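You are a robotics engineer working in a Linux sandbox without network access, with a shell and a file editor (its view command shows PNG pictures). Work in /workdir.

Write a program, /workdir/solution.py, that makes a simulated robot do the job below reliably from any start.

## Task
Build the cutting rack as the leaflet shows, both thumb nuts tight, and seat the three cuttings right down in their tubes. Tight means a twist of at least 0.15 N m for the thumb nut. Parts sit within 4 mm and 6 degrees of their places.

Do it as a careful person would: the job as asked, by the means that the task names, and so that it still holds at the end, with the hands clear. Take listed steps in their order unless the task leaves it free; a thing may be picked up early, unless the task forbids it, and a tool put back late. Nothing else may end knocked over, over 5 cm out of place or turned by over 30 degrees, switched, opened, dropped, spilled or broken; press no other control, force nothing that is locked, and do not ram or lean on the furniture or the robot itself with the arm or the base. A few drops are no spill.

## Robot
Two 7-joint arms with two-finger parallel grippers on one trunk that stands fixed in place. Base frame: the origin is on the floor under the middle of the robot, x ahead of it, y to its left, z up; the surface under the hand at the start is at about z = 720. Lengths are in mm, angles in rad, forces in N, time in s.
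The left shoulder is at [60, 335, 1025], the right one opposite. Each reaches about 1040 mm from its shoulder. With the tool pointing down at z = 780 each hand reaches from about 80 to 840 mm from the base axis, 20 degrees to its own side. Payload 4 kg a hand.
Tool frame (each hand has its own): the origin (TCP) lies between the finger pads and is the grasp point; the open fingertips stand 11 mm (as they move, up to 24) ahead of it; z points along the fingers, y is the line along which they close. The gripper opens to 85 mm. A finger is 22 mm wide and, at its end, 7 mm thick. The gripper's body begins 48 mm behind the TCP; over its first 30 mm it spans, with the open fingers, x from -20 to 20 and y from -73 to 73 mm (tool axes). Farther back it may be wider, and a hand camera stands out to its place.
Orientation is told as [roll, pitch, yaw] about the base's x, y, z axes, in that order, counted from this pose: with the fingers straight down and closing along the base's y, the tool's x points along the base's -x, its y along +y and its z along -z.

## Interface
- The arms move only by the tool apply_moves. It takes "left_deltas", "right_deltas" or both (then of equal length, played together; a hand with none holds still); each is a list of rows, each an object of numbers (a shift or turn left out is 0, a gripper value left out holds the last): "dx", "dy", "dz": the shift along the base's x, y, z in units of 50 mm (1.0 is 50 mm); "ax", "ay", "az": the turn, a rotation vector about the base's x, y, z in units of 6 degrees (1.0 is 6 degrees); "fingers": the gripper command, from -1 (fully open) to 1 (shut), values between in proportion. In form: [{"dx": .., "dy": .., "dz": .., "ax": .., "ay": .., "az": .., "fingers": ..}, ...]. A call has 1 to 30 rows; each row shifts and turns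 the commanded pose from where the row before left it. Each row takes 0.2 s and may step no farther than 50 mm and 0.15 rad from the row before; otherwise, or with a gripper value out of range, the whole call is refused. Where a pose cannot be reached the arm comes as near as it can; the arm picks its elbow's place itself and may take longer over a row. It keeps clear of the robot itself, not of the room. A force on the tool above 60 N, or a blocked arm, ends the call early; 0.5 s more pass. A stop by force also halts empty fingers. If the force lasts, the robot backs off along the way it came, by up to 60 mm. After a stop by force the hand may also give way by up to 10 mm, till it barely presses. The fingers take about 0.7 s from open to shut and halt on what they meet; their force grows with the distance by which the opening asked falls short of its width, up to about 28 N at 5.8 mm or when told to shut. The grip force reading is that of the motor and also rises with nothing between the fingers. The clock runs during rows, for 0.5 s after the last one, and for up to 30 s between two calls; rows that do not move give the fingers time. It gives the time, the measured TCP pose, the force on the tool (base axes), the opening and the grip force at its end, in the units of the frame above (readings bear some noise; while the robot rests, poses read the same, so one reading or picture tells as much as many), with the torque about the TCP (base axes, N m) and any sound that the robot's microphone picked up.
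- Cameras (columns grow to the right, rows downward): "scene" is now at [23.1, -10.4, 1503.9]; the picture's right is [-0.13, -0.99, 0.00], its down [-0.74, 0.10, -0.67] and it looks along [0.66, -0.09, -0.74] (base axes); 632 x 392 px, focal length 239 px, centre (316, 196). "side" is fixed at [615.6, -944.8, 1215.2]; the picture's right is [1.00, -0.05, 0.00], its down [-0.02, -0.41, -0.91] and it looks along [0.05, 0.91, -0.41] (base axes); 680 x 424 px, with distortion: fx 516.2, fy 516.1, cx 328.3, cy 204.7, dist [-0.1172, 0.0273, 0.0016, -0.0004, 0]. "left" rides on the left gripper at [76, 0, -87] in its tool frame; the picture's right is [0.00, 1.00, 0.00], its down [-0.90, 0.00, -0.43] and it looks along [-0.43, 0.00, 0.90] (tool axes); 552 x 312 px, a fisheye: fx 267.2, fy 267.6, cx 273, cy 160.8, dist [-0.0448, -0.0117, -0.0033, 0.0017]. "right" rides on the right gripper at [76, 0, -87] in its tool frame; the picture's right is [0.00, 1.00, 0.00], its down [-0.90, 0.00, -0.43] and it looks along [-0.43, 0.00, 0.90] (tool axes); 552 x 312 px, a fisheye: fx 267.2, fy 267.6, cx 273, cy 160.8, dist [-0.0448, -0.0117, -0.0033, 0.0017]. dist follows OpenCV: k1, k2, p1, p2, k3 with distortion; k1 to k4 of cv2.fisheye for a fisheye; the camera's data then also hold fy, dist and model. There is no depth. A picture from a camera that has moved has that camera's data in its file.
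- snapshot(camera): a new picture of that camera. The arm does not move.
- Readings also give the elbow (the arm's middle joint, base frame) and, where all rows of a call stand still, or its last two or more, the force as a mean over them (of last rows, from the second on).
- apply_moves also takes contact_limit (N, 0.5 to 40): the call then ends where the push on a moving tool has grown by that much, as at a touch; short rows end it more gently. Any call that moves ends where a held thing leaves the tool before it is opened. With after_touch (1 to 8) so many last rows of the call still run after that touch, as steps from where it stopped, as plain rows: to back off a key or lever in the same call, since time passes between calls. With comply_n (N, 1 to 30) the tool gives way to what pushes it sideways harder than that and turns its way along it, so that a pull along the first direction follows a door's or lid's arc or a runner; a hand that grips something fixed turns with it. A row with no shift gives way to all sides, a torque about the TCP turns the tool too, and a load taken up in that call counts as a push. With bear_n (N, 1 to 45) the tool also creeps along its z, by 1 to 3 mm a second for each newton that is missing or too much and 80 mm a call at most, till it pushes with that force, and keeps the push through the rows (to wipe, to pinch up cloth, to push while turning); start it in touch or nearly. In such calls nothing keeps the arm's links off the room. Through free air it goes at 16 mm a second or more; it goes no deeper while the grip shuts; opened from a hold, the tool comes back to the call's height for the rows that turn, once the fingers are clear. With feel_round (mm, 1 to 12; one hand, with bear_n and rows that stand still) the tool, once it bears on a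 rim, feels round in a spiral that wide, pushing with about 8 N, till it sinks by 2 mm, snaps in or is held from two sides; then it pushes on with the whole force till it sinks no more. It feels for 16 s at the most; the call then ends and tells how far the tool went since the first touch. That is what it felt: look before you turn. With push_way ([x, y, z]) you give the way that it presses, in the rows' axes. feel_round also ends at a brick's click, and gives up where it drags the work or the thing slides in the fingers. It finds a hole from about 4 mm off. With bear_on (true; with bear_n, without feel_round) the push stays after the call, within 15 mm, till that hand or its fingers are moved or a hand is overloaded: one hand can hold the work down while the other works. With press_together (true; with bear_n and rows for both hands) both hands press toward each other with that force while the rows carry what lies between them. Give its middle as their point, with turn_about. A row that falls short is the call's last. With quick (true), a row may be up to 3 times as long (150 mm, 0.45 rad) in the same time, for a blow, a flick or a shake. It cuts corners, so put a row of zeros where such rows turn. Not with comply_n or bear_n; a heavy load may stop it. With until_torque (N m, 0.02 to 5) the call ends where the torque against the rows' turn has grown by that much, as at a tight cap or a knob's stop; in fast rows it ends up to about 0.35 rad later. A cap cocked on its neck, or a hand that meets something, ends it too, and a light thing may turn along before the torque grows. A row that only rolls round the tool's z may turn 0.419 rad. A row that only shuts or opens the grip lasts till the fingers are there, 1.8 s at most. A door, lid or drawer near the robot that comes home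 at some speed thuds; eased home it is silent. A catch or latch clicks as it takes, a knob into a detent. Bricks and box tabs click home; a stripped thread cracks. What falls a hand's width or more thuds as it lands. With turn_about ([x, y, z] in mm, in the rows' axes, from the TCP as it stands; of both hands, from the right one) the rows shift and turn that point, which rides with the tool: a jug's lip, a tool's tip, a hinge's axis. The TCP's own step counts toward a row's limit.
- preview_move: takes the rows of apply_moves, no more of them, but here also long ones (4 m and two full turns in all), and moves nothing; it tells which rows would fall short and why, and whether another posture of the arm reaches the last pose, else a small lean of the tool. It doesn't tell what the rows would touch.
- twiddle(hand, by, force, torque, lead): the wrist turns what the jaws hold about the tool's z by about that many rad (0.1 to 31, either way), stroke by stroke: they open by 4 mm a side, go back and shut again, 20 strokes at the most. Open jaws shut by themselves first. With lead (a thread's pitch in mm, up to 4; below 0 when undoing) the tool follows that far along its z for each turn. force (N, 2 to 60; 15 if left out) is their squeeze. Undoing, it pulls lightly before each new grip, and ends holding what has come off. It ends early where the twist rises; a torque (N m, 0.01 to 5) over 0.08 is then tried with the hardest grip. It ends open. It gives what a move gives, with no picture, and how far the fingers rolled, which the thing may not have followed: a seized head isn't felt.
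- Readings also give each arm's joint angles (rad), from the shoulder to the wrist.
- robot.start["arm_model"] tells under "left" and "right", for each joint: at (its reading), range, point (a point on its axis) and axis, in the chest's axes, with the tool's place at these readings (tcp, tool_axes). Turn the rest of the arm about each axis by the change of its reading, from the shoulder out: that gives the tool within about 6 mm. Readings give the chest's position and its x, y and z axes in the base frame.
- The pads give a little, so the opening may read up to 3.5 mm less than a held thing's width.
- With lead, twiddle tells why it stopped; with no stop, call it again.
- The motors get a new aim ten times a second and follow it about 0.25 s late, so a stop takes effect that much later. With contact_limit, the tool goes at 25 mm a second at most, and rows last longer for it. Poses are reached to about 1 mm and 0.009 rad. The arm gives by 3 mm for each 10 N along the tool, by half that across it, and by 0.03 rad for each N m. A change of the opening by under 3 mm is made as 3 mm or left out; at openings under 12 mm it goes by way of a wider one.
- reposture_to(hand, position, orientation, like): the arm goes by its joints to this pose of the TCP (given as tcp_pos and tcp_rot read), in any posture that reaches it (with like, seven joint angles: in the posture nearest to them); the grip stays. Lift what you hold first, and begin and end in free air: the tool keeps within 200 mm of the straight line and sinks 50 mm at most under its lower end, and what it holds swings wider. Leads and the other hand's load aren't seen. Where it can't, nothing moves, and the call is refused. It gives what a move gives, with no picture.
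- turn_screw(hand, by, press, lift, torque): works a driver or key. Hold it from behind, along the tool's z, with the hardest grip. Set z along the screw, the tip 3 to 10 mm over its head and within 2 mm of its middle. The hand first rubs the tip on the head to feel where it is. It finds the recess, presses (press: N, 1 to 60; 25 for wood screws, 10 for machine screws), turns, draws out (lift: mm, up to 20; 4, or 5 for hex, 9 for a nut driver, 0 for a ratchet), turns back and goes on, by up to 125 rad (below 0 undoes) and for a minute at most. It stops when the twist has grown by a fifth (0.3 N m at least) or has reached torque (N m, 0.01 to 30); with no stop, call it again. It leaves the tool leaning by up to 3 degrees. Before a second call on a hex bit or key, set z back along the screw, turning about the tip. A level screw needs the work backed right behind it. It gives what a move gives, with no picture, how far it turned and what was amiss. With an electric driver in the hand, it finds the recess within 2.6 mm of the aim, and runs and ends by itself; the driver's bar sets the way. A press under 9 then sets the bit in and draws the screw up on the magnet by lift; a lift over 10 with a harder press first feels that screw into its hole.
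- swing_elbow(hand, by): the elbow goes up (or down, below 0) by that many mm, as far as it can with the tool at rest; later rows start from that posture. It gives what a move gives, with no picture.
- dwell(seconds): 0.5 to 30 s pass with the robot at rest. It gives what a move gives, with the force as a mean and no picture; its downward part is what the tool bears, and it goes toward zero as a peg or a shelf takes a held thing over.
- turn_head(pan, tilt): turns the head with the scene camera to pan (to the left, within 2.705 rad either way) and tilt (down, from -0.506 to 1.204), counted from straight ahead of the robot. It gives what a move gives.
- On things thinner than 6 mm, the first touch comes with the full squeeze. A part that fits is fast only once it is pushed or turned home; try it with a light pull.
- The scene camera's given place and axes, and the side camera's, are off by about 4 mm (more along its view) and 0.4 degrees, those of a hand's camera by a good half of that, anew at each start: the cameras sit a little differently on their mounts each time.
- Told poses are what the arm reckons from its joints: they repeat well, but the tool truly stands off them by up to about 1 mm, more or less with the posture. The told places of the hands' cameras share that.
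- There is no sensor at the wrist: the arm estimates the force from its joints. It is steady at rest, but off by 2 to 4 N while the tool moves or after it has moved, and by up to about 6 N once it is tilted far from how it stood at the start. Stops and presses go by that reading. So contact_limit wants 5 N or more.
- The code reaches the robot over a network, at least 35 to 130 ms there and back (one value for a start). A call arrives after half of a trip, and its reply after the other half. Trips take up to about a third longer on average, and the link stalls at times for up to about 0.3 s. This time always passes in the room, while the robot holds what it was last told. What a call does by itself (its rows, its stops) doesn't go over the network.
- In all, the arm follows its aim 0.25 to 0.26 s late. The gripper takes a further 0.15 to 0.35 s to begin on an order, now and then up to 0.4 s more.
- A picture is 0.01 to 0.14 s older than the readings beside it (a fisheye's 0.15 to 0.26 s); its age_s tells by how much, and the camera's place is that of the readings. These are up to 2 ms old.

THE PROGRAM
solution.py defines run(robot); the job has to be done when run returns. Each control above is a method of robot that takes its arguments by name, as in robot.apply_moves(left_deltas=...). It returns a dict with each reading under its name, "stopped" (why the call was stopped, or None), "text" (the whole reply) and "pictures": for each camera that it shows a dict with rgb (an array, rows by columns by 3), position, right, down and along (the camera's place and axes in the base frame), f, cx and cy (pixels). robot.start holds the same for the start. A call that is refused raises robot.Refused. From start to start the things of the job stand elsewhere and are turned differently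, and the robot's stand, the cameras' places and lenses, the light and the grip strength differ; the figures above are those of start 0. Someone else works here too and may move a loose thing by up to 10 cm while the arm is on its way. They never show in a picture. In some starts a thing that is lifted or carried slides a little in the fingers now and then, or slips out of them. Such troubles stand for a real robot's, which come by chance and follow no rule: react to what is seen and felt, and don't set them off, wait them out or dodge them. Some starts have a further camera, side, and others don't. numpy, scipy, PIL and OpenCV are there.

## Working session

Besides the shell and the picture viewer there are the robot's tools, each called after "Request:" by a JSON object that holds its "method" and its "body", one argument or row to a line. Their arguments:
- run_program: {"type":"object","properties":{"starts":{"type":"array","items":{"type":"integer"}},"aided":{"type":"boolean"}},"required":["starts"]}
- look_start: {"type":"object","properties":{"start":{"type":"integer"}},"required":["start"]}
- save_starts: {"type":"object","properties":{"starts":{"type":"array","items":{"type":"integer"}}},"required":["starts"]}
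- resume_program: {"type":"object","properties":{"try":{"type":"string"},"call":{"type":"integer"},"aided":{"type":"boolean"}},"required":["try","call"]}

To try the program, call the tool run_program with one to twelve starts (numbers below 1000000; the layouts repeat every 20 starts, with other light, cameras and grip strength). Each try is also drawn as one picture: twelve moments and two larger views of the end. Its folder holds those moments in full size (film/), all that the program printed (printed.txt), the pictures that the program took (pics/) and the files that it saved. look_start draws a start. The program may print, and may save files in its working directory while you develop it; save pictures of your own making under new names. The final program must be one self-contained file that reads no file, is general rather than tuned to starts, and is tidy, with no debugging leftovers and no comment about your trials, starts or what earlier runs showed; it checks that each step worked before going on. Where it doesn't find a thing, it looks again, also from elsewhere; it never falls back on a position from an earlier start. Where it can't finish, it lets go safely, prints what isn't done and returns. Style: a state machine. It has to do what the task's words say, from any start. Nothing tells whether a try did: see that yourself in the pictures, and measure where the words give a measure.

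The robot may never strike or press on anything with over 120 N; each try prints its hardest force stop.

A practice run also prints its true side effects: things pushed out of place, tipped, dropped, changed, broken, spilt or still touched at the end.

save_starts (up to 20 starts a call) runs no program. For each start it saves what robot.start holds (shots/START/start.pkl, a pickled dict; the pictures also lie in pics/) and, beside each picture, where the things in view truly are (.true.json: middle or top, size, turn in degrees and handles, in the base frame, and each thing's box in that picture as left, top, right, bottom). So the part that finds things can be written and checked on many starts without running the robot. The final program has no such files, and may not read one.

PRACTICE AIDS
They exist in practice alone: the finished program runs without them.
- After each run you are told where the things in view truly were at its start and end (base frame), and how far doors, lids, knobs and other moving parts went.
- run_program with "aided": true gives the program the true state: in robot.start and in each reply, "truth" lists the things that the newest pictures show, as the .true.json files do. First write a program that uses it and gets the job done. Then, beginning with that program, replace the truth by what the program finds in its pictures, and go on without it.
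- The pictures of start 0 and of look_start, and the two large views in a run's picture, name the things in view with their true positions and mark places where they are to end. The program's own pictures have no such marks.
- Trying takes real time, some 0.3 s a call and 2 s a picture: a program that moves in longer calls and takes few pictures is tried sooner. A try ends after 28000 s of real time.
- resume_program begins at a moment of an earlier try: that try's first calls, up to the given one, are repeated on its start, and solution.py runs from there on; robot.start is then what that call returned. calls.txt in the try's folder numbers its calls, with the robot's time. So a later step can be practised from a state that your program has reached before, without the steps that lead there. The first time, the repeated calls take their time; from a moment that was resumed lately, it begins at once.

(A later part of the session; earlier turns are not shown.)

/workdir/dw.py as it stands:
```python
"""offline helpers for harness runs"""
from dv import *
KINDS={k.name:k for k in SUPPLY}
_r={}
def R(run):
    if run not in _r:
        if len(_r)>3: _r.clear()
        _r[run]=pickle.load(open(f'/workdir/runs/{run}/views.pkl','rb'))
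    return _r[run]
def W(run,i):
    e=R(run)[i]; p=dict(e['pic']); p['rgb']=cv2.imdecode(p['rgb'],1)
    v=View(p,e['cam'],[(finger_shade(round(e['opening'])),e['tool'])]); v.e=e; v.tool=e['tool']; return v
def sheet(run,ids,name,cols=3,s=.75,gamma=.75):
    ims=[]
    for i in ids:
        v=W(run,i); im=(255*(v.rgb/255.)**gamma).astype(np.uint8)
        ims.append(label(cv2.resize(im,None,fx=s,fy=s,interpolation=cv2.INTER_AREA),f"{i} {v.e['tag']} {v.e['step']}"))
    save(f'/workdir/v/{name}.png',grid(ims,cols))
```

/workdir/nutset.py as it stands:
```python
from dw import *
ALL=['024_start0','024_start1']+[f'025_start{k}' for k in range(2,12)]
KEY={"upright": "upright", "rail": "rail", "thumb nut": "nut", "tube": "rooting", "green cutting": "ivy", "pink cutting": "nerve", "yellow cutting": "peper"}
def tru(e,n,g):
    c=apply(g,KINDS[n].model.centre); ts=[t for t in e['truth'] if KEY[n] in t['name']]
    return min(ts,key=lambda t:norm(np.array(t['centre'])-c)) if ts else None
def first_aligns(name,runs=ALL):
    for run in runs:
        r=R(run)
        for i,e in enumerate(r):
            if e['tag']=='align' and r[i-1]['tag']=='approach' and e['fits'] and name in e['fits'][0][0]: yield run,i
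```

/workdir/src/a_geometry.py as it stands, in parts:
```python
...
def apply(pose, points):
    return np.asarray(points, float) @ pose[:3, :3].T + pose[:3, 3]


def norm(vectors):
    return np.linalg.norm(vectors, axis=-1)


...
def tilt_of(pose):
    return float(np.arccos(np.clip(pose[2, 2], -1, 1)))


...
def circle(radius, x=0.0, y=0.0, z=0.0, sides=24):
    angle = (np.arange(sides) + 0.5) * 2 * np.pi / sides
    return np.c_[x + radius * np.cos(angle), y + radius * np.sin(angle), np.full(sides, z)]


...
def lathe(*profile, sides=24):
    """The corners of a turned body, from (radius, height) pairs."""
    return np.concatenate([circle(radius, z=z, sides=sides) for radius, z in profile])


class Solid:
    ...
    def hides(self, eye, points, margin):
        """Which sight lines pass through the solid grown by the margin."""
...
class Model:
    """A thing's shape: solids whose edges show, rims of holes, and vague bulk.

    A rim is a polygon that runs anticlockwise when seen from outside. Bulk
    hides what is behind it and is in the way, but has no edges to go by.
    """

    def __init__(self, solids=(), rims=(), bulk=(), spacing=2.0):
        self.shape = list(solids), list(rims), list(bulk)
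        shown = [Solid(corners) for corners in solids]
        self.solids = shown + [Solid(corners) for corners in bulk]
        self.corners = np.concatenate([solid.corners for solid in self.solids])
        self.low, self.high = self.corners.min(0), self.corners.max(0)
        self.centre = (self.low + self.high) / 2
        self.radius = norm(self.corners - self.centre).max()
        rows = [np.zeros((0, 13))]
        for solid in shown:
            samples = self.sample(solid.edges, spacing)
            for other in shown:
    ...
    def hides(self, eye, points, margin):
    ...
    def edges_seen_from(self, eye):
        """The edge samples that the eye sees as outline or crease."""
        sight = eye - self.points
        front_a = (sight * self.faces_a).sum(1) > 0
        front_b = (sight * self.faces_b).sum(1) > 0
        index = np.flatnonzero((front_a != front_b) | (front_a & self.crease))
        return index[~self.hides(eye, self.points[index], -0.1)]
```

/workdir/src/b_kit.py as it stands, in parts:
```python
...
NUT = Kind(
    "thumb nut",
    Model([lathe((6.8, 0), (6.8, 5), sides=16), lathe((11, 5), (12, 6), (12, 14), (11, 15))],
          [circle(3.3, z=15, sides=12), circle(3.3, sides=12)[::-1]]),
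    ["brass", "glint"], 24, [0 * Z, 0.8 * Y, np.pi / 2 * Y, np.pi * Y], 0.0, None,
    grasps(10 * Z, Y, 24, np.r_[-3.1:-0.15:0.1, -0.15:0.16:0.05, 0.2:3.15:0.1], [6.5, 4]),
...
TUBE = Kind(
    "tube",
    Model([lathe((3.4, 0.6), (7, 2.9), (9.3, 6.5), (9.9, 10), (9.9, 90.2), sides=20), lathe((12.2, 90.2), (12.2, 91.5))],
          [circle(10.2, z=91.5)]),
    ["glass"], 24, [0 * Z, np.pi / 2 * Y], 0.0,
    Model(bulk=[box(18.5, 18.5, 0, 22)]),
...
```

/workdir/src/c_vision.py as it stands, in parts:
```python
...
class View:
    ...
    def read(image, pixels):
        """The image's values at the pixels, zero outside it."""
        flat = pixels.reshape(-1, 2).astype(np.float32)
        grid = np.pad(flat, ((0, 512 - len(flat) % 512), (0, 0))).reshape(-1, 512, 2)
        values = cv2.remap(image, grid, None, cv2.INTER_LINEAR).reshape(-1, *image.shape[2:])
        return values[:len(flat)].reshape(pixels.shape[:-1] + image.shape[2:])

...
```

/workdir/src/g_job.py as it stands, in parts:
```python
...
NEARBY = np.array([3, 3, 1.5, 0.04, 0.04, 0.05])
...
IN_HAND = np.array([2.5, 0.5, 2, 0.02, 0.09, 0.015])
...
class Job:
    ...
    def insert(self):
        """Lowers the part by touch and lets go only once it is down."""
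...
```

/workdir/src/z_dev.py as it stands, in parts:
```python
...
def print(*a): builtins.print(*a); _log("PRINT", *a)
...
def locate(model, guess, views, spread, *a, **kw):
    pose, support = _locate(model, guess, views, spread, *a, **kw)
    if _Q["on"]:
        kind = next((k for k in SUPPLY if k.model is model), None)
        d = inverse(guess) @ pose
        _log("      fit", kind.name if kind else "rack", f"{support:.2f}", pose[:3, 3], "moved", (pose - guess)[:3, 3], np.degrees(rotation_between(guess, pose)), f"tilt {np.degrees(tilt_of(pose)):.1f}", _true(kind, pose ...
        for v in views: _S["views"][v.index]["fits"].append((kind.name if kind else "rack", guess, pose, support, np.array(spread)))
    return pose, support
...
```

View /workdir/v/nut.png

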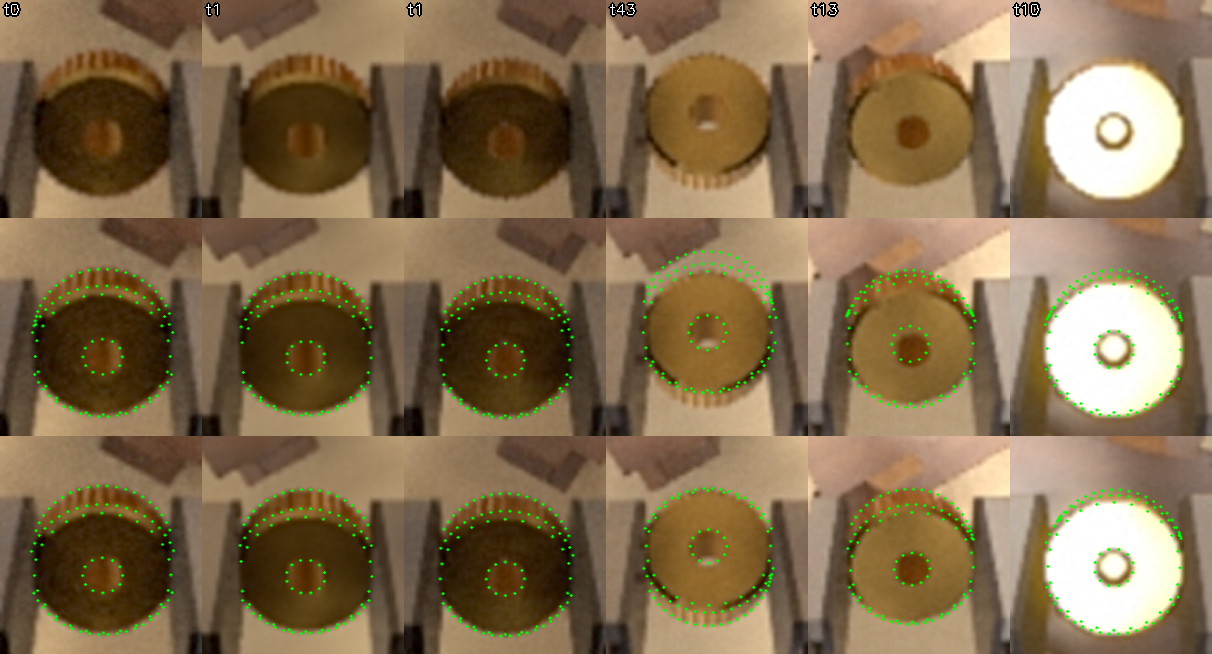

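```bash
cd /workdir && python3 - <<'E'
def sub(p,a,b,n=1):
    s=open(p).read(); assert a in s,(p,a); open(p,'w').write(s.replace(a,b,n))
A='src/a_geometry.py'
sub(A,'''    hides what is behind it and is in the way, but has no edges to go by.
    """

    def __init__(self, solids=(), rims=(), bulk=(), spacing=2.0):
''','''    hides what is behind it and is in the way, but has no edges to go by.
    A clear thing does not hide its own edges.
    """

    def __init__(self, solids=(), rims=(), bulk=(), spacing=2.0, clear=False):
        self.clear = clear
''')
sub(A,"        return index[~self.hides(eye, self.points[index], -0.1)]","        return index if self.clear else index[~self.hides(eye, self.points[index], -0.1)]")
E
cat > /tmp/nutfit.py <<'E'
import sys; sys.path.insert(0,'/workdir')
from nutset import *
obs=[]
for run in ALL:
    r=R(run)
    for i,e in enumerate(r):
        f=[x for x in e['fits'] if x[0]=='thumb nut']
        if f and e['tag'] in('align','approach'):
            t=tru(e,'thumb nut',f[0][2])
            if t and t['tilt']<2 and norm(apply(f[0][2],NUT.model.centre)-t['centre'])<3 and f[0][3]>.6:
                v=W(run,i); P=f[0][2].copy(); P[2,3]=732 if e['tag']=='approach' else t['centre'][2]-7.2
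                obs.append((v,P,e['tag']))
print(len(obs))
def make(p):
    Rr,rt,ch,rh,lo,rb=p
    return Model([lathe((6.8, 0), (6.8, 5), sides=16), lathe((rb, 5), (Rr, lo), (Rr, 15-ch), (rt, 15))],[circle(rh, z=15, sides=12), circle(rh, sides=12)[::-1]])
def ev(p,sp=(1,1,.3,.01,.01,.01)):
    m=make(p); out=[locate(m,P,[v],sp) for v,P,_ in obs[::2]]
    return np.mean([s for _,s in out]),np.mean([(T-o[1])[2,3] for (T,_),o in zip(out,obs[::2])])
p=np.array([12,11,1,3.3,6,11.]); best=ev(p)[0]; print(p,best,ev(p,(3,3,4,.03,.03,.01)))
for it in range(2):
    for k,d in enumerate([.2,.3,.5,.2,.5,.6]):
        for sg in(1,-1):
            while True:
                q=p.copy(); q[k]+=sg*d/(1+it); s=ev(q)[0] if q[4]>5.1 and q[5]<q[0] else 0
                if s>best+.001: p,best=q,s
                else: break
    print(p,best,ev(p,(3,3,4,.03,.03,.01)),flush=True)
E
time python3 /tmp/nutfit.py
```

```text
31
[12.  11.   1.   3.3  6.  11. ] 0.6941190368703345 (np.float64(0.7398595611141464), np.float64(1.9478835460404227))
[12.2 11.   1.5  3.3  5.5 11. ] 0.7717058170705651 (np.float64(0.7947158289682956), np.float64(1.0596562330071535))
[12.2  11.3   1.5   3.3   5.25 11.  ] 0.7903543399572163 (np.float64(0.8158951537950223), np.float64(-0.43040187145968645))
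real	0m6.829s
user	0m11.995s
sys	0m0.227s
```

```bash
cd /workdir && cat > /tmp/tubefit.py <<'E'
import sys; sys.path.insert(0,'/workdir')
from nutset import *
obs=[]
for run in ALL:
    r=R(run)
    for i,e in enumerate(r):
        f=[x for x in e['fits'] if x[0]=='tube']
        if f and e['tag'] in('align','approach','verify','insert'):
            t=tru(e,'tube',f[0][2])
            if t and f[0][3]>.5: obs.append((W(run,i),f[0],t,e))
print(len(obs))
def make(r,clear,zc=10):
    k=r/9.9
    return Model([lathe((3.4*k, zc-9.4*k), (7*k, zc-7.1*k), (9.3*k, zc-3.5*k), (r, zc), (r, 90.2), sides=20), lathe((12.2, 90.2), (12.2, 91.5))],[circle(10.2, z=91.5)],clear=clear)
for r,clear,zc in((9.9,False,10),(9.9,True,10),(10.3,True,12),(10.8,True,12)):
    m=make(r,clear,zc); res={}
    for v,f,t,e in obs:
        held=e['tag'] in('align','insert'); kw=dict(axes=v.tool,pivot=apply(v.tool,15*Z)) if held else {}
        P,s=locate(m,f[1],[v],IN_HAND if held else NEARBY,gains=TUBE.gains,**kw)
        res.setdefault(e['tag'],[]).append([*(apply(P,46*Z)-t['centre']),np.degrees(tilt_of(P))-t['tilt'],s])
    print(r,clear)
    for k,a in res.items(): a=np.array(a); print('  ',k,len(a),'mean',a.mean(0),'sd',a.std(0)[:4],'max',np.abs(a[:,:4]).max(0))
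E
time python3 /tmp/tubefit.py
```

```text
95
9.9 False
   approach 21 mean [ 0.35 -0.67  0.36  1.48  0.88] sd [0.67 1.52 0.42 1.79] max [1.9  6.82 1.2  8.89]
   align 35 mean [ 0.51  0.01 -0.7   0.22  0.81] sd [1.06 0.87 0.39 1.34] max [2.77 1.91 1.43 2.68]
   insert 22 mean [ 0.15 -0.07 -0.7  -0.42  0.82] sd [1.23 0.98 0.42 1.5 ] max [3.02 2.42 1.69 4.09]
   verify 17 mean [0.38 0.16 0.65 0.29 0.81] sd [0.34 0.53 0.57 0.42] max [0.99 1.18 1.9  0.84]
9.9 True
   approach 21 mean [ 0.34 -0.67  0.35  1.47  0.88] sd [0.68 1.52 0.42 1.79] max [1.9  6.82 1.2  8.89]
   align 35 mean [ 0.63  0.05 -0.56  0.77  0.79] sd [1.15 0.95 0.41 1.36] max [3.35 1.7  1.29 2.84]
   insert 22 mean [-0.24 -0.48 -0.66  0.1   0.8 ] sd [1.04 0.98 0.4  1.18] max [3.   2.69 1.56 2.54]
   verify 17 mean [ 0.2  -0.09  0.7   0.75  0.8 ] sd [0.66 0.8  0.55 0.61] max [1.22 2.41 1.9  2.33]
10.3 True
   approach 21 mean [ 0.35 -0.67  0.35  1.48  0.88] sd [0.67 1.52 0.42 1.79] max [1.9  6.83 1.2  8.89]
   align 35 mean [ 0.26 -0.12 -0.7   0.63  0.8 ] sd [1.09 0.86 0.36 1.4 ] max [2.42 1.75 1.53 3.17]
   insert 22 mean [-0.58 -0.54 -0.74  0.27  0.81] sd [1.15 0.98 0.42 1.38] max [3.27 2.6  1.67 4.15]
   verify 17 mean [ 0.26 -0.02  0.66  0.6   0.81] sd [0.48 0.8  0.56 0.54] max [0.98 2.22 1.92 2.15]
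10.8 True
   approach 21 mean [ 0.35 -0.67  0.36  1.48  0.88] sd [0.67 1.52 0.42 1.78] max [1.9  6.82 1.2  8.89]
   align 35 mean [ 0.1  -0.19 -0.79  0.57  0.79] sd [1.31 0.96 0.43 1.42] max [2.85 2.03 1.68 4.52]
   insert 22 mean [-0.84 -0.59 -0.85  0.42  0.81] sd [1.34 1.08 0.43 1.55] max [3.55 2.75 1.81 4.47]
   verify 17 mean [0.24 0.07 0.64 0.51 0.81] sd [0.43 0.79 0.58 0.5 ] max [0.99 1.92 1.84 2.04]
real	0m8.347s
user	0m13.148s
sys	0m0.403s
```

```bash
cd /workdir && ls && wc -l src/* && cat src/a_geometry.py src/b_kit.py
```

```text
anom.py
bundle.py
cam.py
dv.py
dw.py
explib.py
ins.sh
lg.sh
mk.sh
nutset.py
old
pics
rect.py
runs
shots
solution.py
src
start0
t1.py
t10.py
t11.py
t12.py
t13.py
t14.py
t15.py
t2.py
t3.py
t4.py
t5.py
t6.py
t7.py
t8.py
t9.py
tw.sh
v
vl.py
  210 src/a_geometry.py
  213 src/b_kit.py
  264 src/c_vision.py
  153 src/d_hands.py
  106 src/e_planning.py
   81 src/f_scene.py
  396 src/g_job.py
   93 src/z_dev.py
 1516 total
"""Builds the cutting rack: uprights, rail, thumb nuts, tubes, cuttings.

Every thing is found by fitting the edges of a solid model of it to the hand
cameras' pictures. A state machine takes each part through find, pick, align,
insert, fasten and verify, and goes back to finding it when a check fails.
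Lengths are in mm, angles in rad, forces in N; poses are 4 x 4 matrices.
"""
from collections import Counter, namedtuple
from functools import lru_cache

import cv2
import numpy as np
from scipy import ndimage
from scipy.spatial import ConvexHull
from scipy.spatial.transform import Rotation

X, Y, Z = np.eye(3)


# ------------------------------------------------------------------ geometry

def shift(x=0.0, y=0.0, z=0.0):
    pose = np.eye(4)
    pose[:3, 3] = x, y, z
    return pose


def turn(rotvec, about=(0.0, 0.0, 0.0)):
    pose = np.eye(4)
    pose[:3, :3] = Rotation.from_rotvec(np.array(rotvec, float)).as_matrix()
    pose[:3, 3] = about - pose[:3, :3] @ about
    return pose


def placed(pose, position):
    """The same orientation at another position."""
    moved = pose.copy()
    moved[:3, 3] = position
    return moved


def inverse(pose):
    back = np.eye(4)
    back[:3, :3] = pose[:3, :3].T
    back[:3, 3] = -pose[:3, 3] @ pose[:3, :3]
    return back


def apply(pose, points):
    return np.asarray(points, float) @ pose[:3, :3].T + pose[:3, 3]


def norm(vectors):
    return np.linalg.norm(vectors, axis=-1)


def unit(vectors):
    return vectors / np.maximum(norm(vectors), 1e-9)[..., None]


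def rotation_between(start, end):
    return Rotation.from_matrix(end[:3, :3] @ start[:3, :3].T).as_rotvec()


def swing(start, end):
    """The shortest rotation vector that takes one direction to another."""
    axis = np.cross(start, end)
    return unit(axis) * np.arctan2(norm(axis), start @ end)


def tilt_of(pose):
    return float(np.arccos(np.clip(pose[2, 2], -1, 1)))


def heading(pose):
    return float(np.arctan2(pose[1, 0], pose[0, 0]))


def nearest_angle(angle, reference):
    """The angle, give or take full turns, that lies nearest to the reference."""
    return reference + (angle - reference + np.pi) % (2 * np.pi) - np.pi


def lattice(spans, steps):
    """The points of a regular grid about the origin."""
    axes = [np.arange(-(span // step), span // step + 1) * step for span, step in zip(spans, steps)]
    return np.stack(np.meshgrid(*axes), -1).reshape(-1, len(axes))


def circle(radius, x=0.0, y=0.0, z=0.0, sides=24):
    angle = (np.arange(sides) + 0.5) * 2 * np.pi / sides
    return np.c_[x + radius * np.cos(angle), y + radius * np.sin(angle), np.full(sides, z)]


def rectangle(half_x, half_y, x=0.0, y=0.0, z=0.0):
    return np.array([[1, 1, 0], [-1, 1, 0], [-1, -1, 0], [1, -1, 0]]) * [half_x, half_y, 0] + [x, y, z]


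def box(half_x, half_y, low, high, x=0.0, y=0.0):
    return np.r_[rectangle(half_x, half_y, x, y, low), rectangle(half_x, half_y, x, y, high)]


def lathe(*profile, sides=24):
    """The corners of a turned body, from (radius, height) pairs."""
    return np.concatenate([circle(radius, z=z, sides=sides) for radius, z in profile])


class Solid:
    """The convex hull of some corners, with its face planes and its edges."""

    def __init__(self, corners):
        self.corners = corners = np.asarray(corners, float)
        hull = ConvexHull(corners)
        planes = hull.equations
        self.planes = planes[np.unique(np.round(planes, 4) + 0.0, axis=0, return_index=True)[1]]
        self.centre = corners.mean(0)
        self.radius = norm(corners - self.centre).max()
        self.edges = [(*corners[np.delete(triangle, k)], planes[i, :3], planes[j, :3])
                      for i, triangle in enumerate(hull.simplices)
                      for k, j in enumerate(hull.neighbors[i])
                      if i < j and planes[i, :3] @ planes[j, :3] < 0.9999]

    def distance(self, points):
        """A lower bound of the points' distance; negative inside."""
        return (points @ self.planes[:, :3].T + self.planes[:, 3]).max(-1)

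    def hides(self, eye, points, margin):
        """Which sight lines pass through the solid grown by the margin."""
        height = self.planes[:, :3] @ eye + self.planes[:, 3] - margin
        rate = (points - eye) @ self.planes[:, :3].T
        crossing = -height / np.where(np.abs(rate) < 1e-9, 1e-9, rate)
        enter = np.where(rate < -1e-9, crossing, 0.0).max(1)
        leave = np.where(rate < -1e-9, 1.0, crossing).min(1)
        return enter < np.minimum(leave, 1.0)


class Model:
    """A thing's shape: solids whose edges show, rims of holes, and vague bulk.

    A rim is a polygon that runs anticlockwise when seen from outside. Bulk
    hides what is behind it and is in the way, but has no edges to go by.
    A clear thing does not hide its own edges.
    """

    def __init__(self, solids=(), rims=(), bulk=(), spacing=2.0, clear=False):
        self.clear = clear
        self.shape = list(solids), list(rims), list(bulk)
        shown = [Solid(corners) for corners in solids]
        self.solids = shown + [Solid(corners) for corners in bulk]
        self.corners = np.concatenate([solid.corners for solid in self.solids])
        self.low, self.high = self.corners.min(0), self.corners.max(0)
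        self.centre = (self.low + self.high) / 2
        self.radius = norm(self.corners - self.centre).max()
        rows = [np.zeros((0, 13))]
        for solid in shown:
            samples = self.sample(solid.edges, spacing)
            for other in shown:
                if other is not solid:
                    samples = samples[other.distance(samples[:, :3]) > 0.05]
            rows.append(samples)
        for rim in rims:
            outward = unit(np.cross(rim[1] - rim[0], rim[2] - rim[1]))
            sides = zip(rim, np.roll(rim, -1, 0))
            rows.append(self.sample([(a, b, outward, outward) for a, b in sides], spacing))
        rows = np.concatenate(rows)
        self.points, self.tangents, self.faces_a, self.faces_b = np.split(rows[:, :12], 4, 1)
        self.lengths = rows[:, 12]
        bend = (self.faces_a * self.faces_b).sum(1)
        self.crease = (bend < 0.75) | (bend > 0.9999)

    @staticmethod
    def sample(edges, spacing):
        rows = []
        for a, b, face_a, face_b in edges:
            count = max(1, round(norm(b - a) / spacing))
            share = (np.arange(count)[:, None] + 0.5) / count
            common = np.r_[unit(b - a), face_a, face_b, norm(b - a) / count]
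            rows.append(np.c_[a + share * (b - a), np.tile(common, (count, 1))])
        return np.concatenate(rows)

    @classmethod
    def joined(cls, members):
        """One rigid model from (model, pose) pairs."""
        return cls(*([apply(pose, corners) for model, pose in members for corners in model.shape[k]]
                     for k in range(3)))

    def cloud(self, pose):
        """Points that outline the model's volume at a pose."""
        return apply(pose, np.r_[self.corners, self.points[::3]])

    def distance(self, points):
        return np.min([solid.distance(points) for solid in self.solids], 0)

    def hides(self, eye, points, margin):
        hidden = np.zeros(len(points), bool)
        sight = points - eye
        for solid in self.solids:
            share = np.clip(sight @ (solid.centre - eye) / (sight * sight).sum(1), 0, 1)
            close = norm(eye + share[:, None] * sight - solid.centre) < solid.radius + 2 * abs(margin)
            if close.any():
                hidden[close] |= solid.hides(eye, points[close], margin)
        return hidden

    def edges_seen_from(self, eye):
        """The edge samples that the eye sees as outline or crease."""
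        sight = eye - self.points
        front_a = (sight * self.faces_a).sum(1) > 0
        front_b = (sight * self.faces_b).sum(1) > 0
        index = np.flatnonzero((front_a != front_b) | (front_a & self.crease))
        return index if self.clear else index[~self.hides(eye, self.points[index], -0.1)]


# --------------------------------------------------------------- the gripper

FULL_OPENING = 85.0
PLAYS = (28, 20, 14, 9)  # how much wider than a part the fingers open, as room allows
DOWN = np.diag([-1.0, 1.0, -1.0, 1.0])  # the tool pointing down, closing along y


def fingertip(opening):
    """How far the fingertips stand ahead of the TCP."""
    return float(np.interp(opening, [14, 24, 42, 55, 70, 85], [24.3, 23.9, 22, 19.6, 16, 11]))


def pad_outline(opening, y):
    edge = [(11, -37.4), (11, -3.2), (8.1, 0), (-8.1, 0), (-11, -3.2), (-11, -37.4)]
    return np.array([(x, y, fingertip(opening) + z) for x, z in edge])


def pad_marks(opening):
    """The outlines of the pads and of their pale side strips."""
    rims = []
    for side in (-1, 1):
        strip = [(1.7, -37.4), (6.6, -37.4), (6.6, -3.2), (1.7, -3.2)]
        rims.append(pad_outline(opening, side * opening / 2)[::side])
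        rims.append(np.array([(11, side * (opening / 2 + y), fingertip(opening) + z) for y, z in strip])[::side])
    return Model(rims=rims, bulk=[box(10, 10, -70, -60)], spacing=1.5)


def finger_solids(opening):
    inner, tip = opening / 2, fingertip(opening)
    solids = []
    for side in (-1, 1):
        solids.append(np.r_[pad_outline(opening, side * inner), pad_outline(opening, side * (inner + 7))])
        solids.append(box(8, 3, tip - 40, tip - 11, y=side * (inner + 10)))
        solids.append(np.r_[box(15, 11, tip - 50, tip - 38, y=side * (inner + 13)),
                            rectangle(20, 29, y=side * 44, z=-62)])
    return solids


@lru_cache(None)
def finger_shade(opening):
    """What the fingers cover in their own camera's picture, with a margin."""
    pads = [box(12, 4.6, fingertip(opening) - 38, fingertip(opening) + 0.8, y=side * (opening / 2 + 3.5))
            for side in (-1, 1)]
    return Model(bulk=finger_solids(opening) + pads)


HAND_BODY = Model([box(20, 73, -78, -48), lathe((43, -78), (47, -310), sides=16), box(28, 50, -115, -78, x=68)],
                  spacing=8)


@lru_cache(None)
def hand_cloud(opening):
    """Points that outline the hand and wrist, in the tool frame."""
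    fingers = Model(finger_solids(opening), spacing=5)
    return np.r_[fingers.corners, fingers.points, HAND_BODY.points]


# ------------------------------------------------------------------- the kit

TABLE_HEIGHT = 720.0
BOARD_THICKNESS = 12.0
BASE_THICKNESS = 20.0
MORTISES = (-90.0, 90.0)
POCKETS = (46.0, 0.0, -46.0)  # from left to right
THREAD_PITCH = 1.0
NUT_TRAVEL = 6.0  # from resting on the stud to touching the rail
NUT_TORQUE = 0.3

# Means and deviations of log(red / green), log(blue / green) and log(green), relative to the board.
COLOURS = {
    "board": ((0.0, 0.0, -0.3), (0.06, 0.07, 0.6)),
    "table": ((0.18, -0.03, -0.7), (0.07, 0.07, 0.4)),
    "dark wood": ((0.51, -0.02, -1.7), (0.13, 0.15, 0.7)),
    "oak": ((0.58, -0.42, -1.7), (0.18, 0.16, 0.7)),
    "brass": ((0.22, -0.8, -0.9), (0.14, 0.27, 0.8)),
    "glint": ((-0.3, 0.4, 0.3), (0.17, 0.3, 0.25)),
    "glass": ((-0.27, -0.07, -0.95), (0.11, 0.11, 0.35)),
    "green leaf": ((-0.72, -1.05, -0.9), (0.14, 0.35, 0.6)),
    "green collar": ((-1.2, -1.2, -1.6), (0.25, 0.3, 0.6)),
    "pink leaf": ((0.56, 0.55, -1.5), (0.17, 0.16, 0.8)),
    "pink collar": ((1.3, 1.03, -2.6), (0.27, 0.22, 0.6)),
    "yellow leaf": ((-0.1, -1.3, -1.0), (0.15, 0.45, 0.8)),
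    "yellow collar": ((0.25, -1.7, -1.5), (0.13, 0.35, 0.6)),
}

# The same two ratios for the cuttings as the leaflet prints them, relative to its paper.
INKS = {"green": (-0.8, -1.6), "pink": (1.6, 0.55), "yellow": (0.55, -2.05)}

Grasp = namedtuple("Grasp", "pose width cost")


def grasps(point, closing, width, leans, depths, best_lean=0.0, cost=0.0):
    """Tool poses in a part's frame that close on a point of it.

    A lean turns the tool from the part's top about the closing direction; a
    depth is how far the fingertips pass the point, the first being the best.
    """
    found = []
    for lean in leans:
        forward = apply(turn(closing * lean), -Z)
        for side in (1, -1):
            for rank, depth in enumerate(depths):
                pose = shift(*(point + (depth - fingertip(width)) * forward))
                pose[:3, :3] = np.c_[np.cross(side * closing, forward), side * closing, forward]
                found.append(Grasp(pose, width, cost + 0.3 * rank + 0.5 * (abs(lean) - best_lean) ** 2))
    return found


class Kind:
    """One sort of part.

    turns: how many turns about its z leave it the same.
    rests: the orientations in which it can lie, as rotation vectors.
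    holder, stand: what it is supplied in, and the height of its origin there.
    entry: how far above its seat it first meets the rack.
    aside: how far it has to be held off its seat to let the camera see the rack.
    push: the force with which it is pressed home.
    tolerance: how far from its seat it may seem to be: sideways, upward and in angle.
    leeway: the most that a fit may doubt a guessed pose, where a picture tells little.
    gains: the weights of brightness and of colour in finding its edges.
    least_support: the share of its edges that has to be found to count as seen.
    """

    def __init__(self, name, model, colours, turns, rests, stand, holder=None, holds=(),
                 entry=0.0, aside=0.0, push=15.0, tolerance=(6, 3, 0.1), leeway=np.inf,
                 gains=(1, 1), least_support=0.4):
        self.name, self.model, self.colours, self.turns = name, model, colours, turns
        self.stand, self.holder, self.entry, self.aside = stand, holder, entry, aside
        self.push, self.tolerance, self.leeway = push, tolerance, leeway
        self.gains, self.least_support = gains, least_support
        self.round = turns > 2
        self.rests = [shift(z=-apply(turn(rest), model.corners)[:, 2].min()) @ turn(rest) for rest in rests]
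        self.grasps = [grasp for grasp in holds if model.distance(apply(grasp.pose, HAND_BODY.points)).min() > 4]
        trials = np.random.default_rng(0).uniform(model.low, model.high, (2000, 3))
        self.inside = trials[model.distance(trials) < -1.5][:48]


BASE = Kind(
    "base",
    Model([box(40, 112, -BASE_THICKNESS, 0)],
          [rectangle(17.25, 7.5, y=y) for y in MORTISES] + [circle(12.9, y=y) for y in POCKETS],
          [cleat for x in (-1, 1) for y in (-1, 1)
           for cleat in (box(4, 14, -20, -12.5, 44.5 * x, 106.5 * y), box(14, 4, -20, -12.5, 34.5 * x, 116.5 * y))]),
    ["dark wood"], 2, [0 * Z], BASE_THICKNESS,
    Model(bulk=[box(160, 390, -BOARD_THICKNESS, 0, x=10)]))

UPRIGHT = Kind(
    "upright",
    Model([box(17, 7, -14, 0), np.r_[box(32.3, 7, 0, 10.3), rectangle(21.2, 7, z=58)],
           lathe((2.85, 58), (2.85, 77), sides=16)]),
    ["oak"], 2, [0 * Z, np.pi / 2 * X, 1.8 * Y], 14.0,
    Model(bulk=[box(23.5, 13.5, 0, 12)]),
    grasps(39 * Z, Y, 14, np.arange(-1.6, 1.61, 0.1), [12.5], best_lean=0.5)
    + grasps(16 * Z, X, 64, np.arange(-1.6, 1.61, 0.1), [8, 5], best_lean=0.8, cost=1),
    entry=14.0)

RAIL = Kind(
    "rail",
    Model([box(21, 106.3, 0, 10)],
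          [circle(radius, y=y, z=z)[::way] for z, way in ((10, 1), (0, -1))
           for radius, places in ((13, POCKETS), (3.75, MORTISES)) for y in places]),
    ["dark wood"], 2, [0 * Z, np.pi / 2 * Y], 12.0,
    Model(bulk=[box(23, 5, 0, 12, y=y) for y in (-68, 68)]),
    [Grasp(turn(cant * Y, 5 * Z) @ grasp.pose, 42.5, grasp.cost + 100 * cant ** 4)
     for cant in (-0.3, -0.22, -0.11, 0, 0.11, 0.22, 0.3) for y in (-23, 0, 23)
     for grasp in grasps(5 * Z + y * Y, X, 42.5, np.arange(-0.6, 0.61, 0.1), [9, 7, 5, 3.5], cost=abs(y) / 200)],
    entry=19.0, aside=75.0)

NUT = Kind(
    "thumb nut",
    Model([lathe((6.8, 0), (6.8, 5), sides=16), lathe((11, 5), (12, 6), (12, 14), (11, 15))],
          [circle(3.3, z=15, sides=12), circle(3.3, sides=12)[::-1]]),
    ["brass", "glint"], 24, [0 * Z, 0.8 * Y, np.pi / 2 * Y, np.pi * Y], 0.0, None,
    grasps(10 * Z, Y, 24, np.r_[-3.1:-0.15:0.1, -0.15:0.16:0.05, 0.2:3.15:0.1], [6.5, 4]),
    entry=3.0, aside=35.0, tolerance=(7, 10, np.pi), leeway=(9, 9, 0.8, 0.015, 0.015, 0.015))

TUBE = Kind(
    "tube",
    Model([lathe((3.4, 0.6), (7, 2.9), (9.3, 6.5), (9.9, 10), (9.9, 90.2), sides=20), lathe((12.2, 90.2), (12.2, 91.5))],
          [circle(10.2, z=91.5)]),
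    ["glass"], 24, [0 * Z, np.pi / 2 * Y], 0.0,
    Model(bulk=[box(18.5, 18.5, 0, 22)]),
    grasps(87 * Z, Y, 24, np.arange(-1.6, 1.61, 0.1), [8, 5, 3], best_lean=0.3),
    entry=73.0, push=7.0, gains=(0.5, 2), least_support=0.25)


def cutting(colour):
    return Kind(
        colour + " cutting",
        Model([lathe((12.65, 0), (12.65, 13)), lathe((10, 0), (5.6, -19), sides=16), lathe((1.9, -19), (1.9, -44), sides=12)],
              bulk=[lathe((3, 13.5), (17, 27), (17, 40), (8, 47), sides=8)]),
        [colour + " leaf", colour + " collar"], 24, [1.44 * Y], 47.0,
        Model(bulk=[box(16, 16, 0, 47)]),
        grasps(13 * Z, Y, 25, [1.4, 1.45, 1.5, 1.55, 1.6], [6.5], best_lean=1.55),
        entry=46.0, push=7.0, gains=(0.6, 1))


CUTTINGS = {colour: cutting(colour) for colour in INKS}
SUPPLY = {UPRIGHT: 2, RAIL: 1, NUT: 2, TUBE: 3, **dict.fromkeys(CUTTINGS.values(), 1)}

Step = namedtuple("Step", "name kind seat")  # the seat is a position in the base's frame


def assembly_steps(colours):
    """The leaflet's steps, given the cuttings' colours from left to right."""
    ends, places = list(zip(("right", "left"), MORTISES)), list(zip(("left", "middle", "right"), POCKETS))
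    return ([Step(f"{end} upright", UPRIGHT, (0, y, 0)) for end, y in ends]
            + [Step("rail", RAIL, (0, 0, 58))]
            + [Step(f"{end} thumb nut", NUT, (0, y, 68)) for end, y in ends]
            + [Step(f"{place} tube", TUBE, (0, y, -5)) for place, y in places]
            + [Step(f"{colour} cutting", CUTTINGS[colour], (0, y, 87)) for colour, y in zip(colours, POCKETS)])
```

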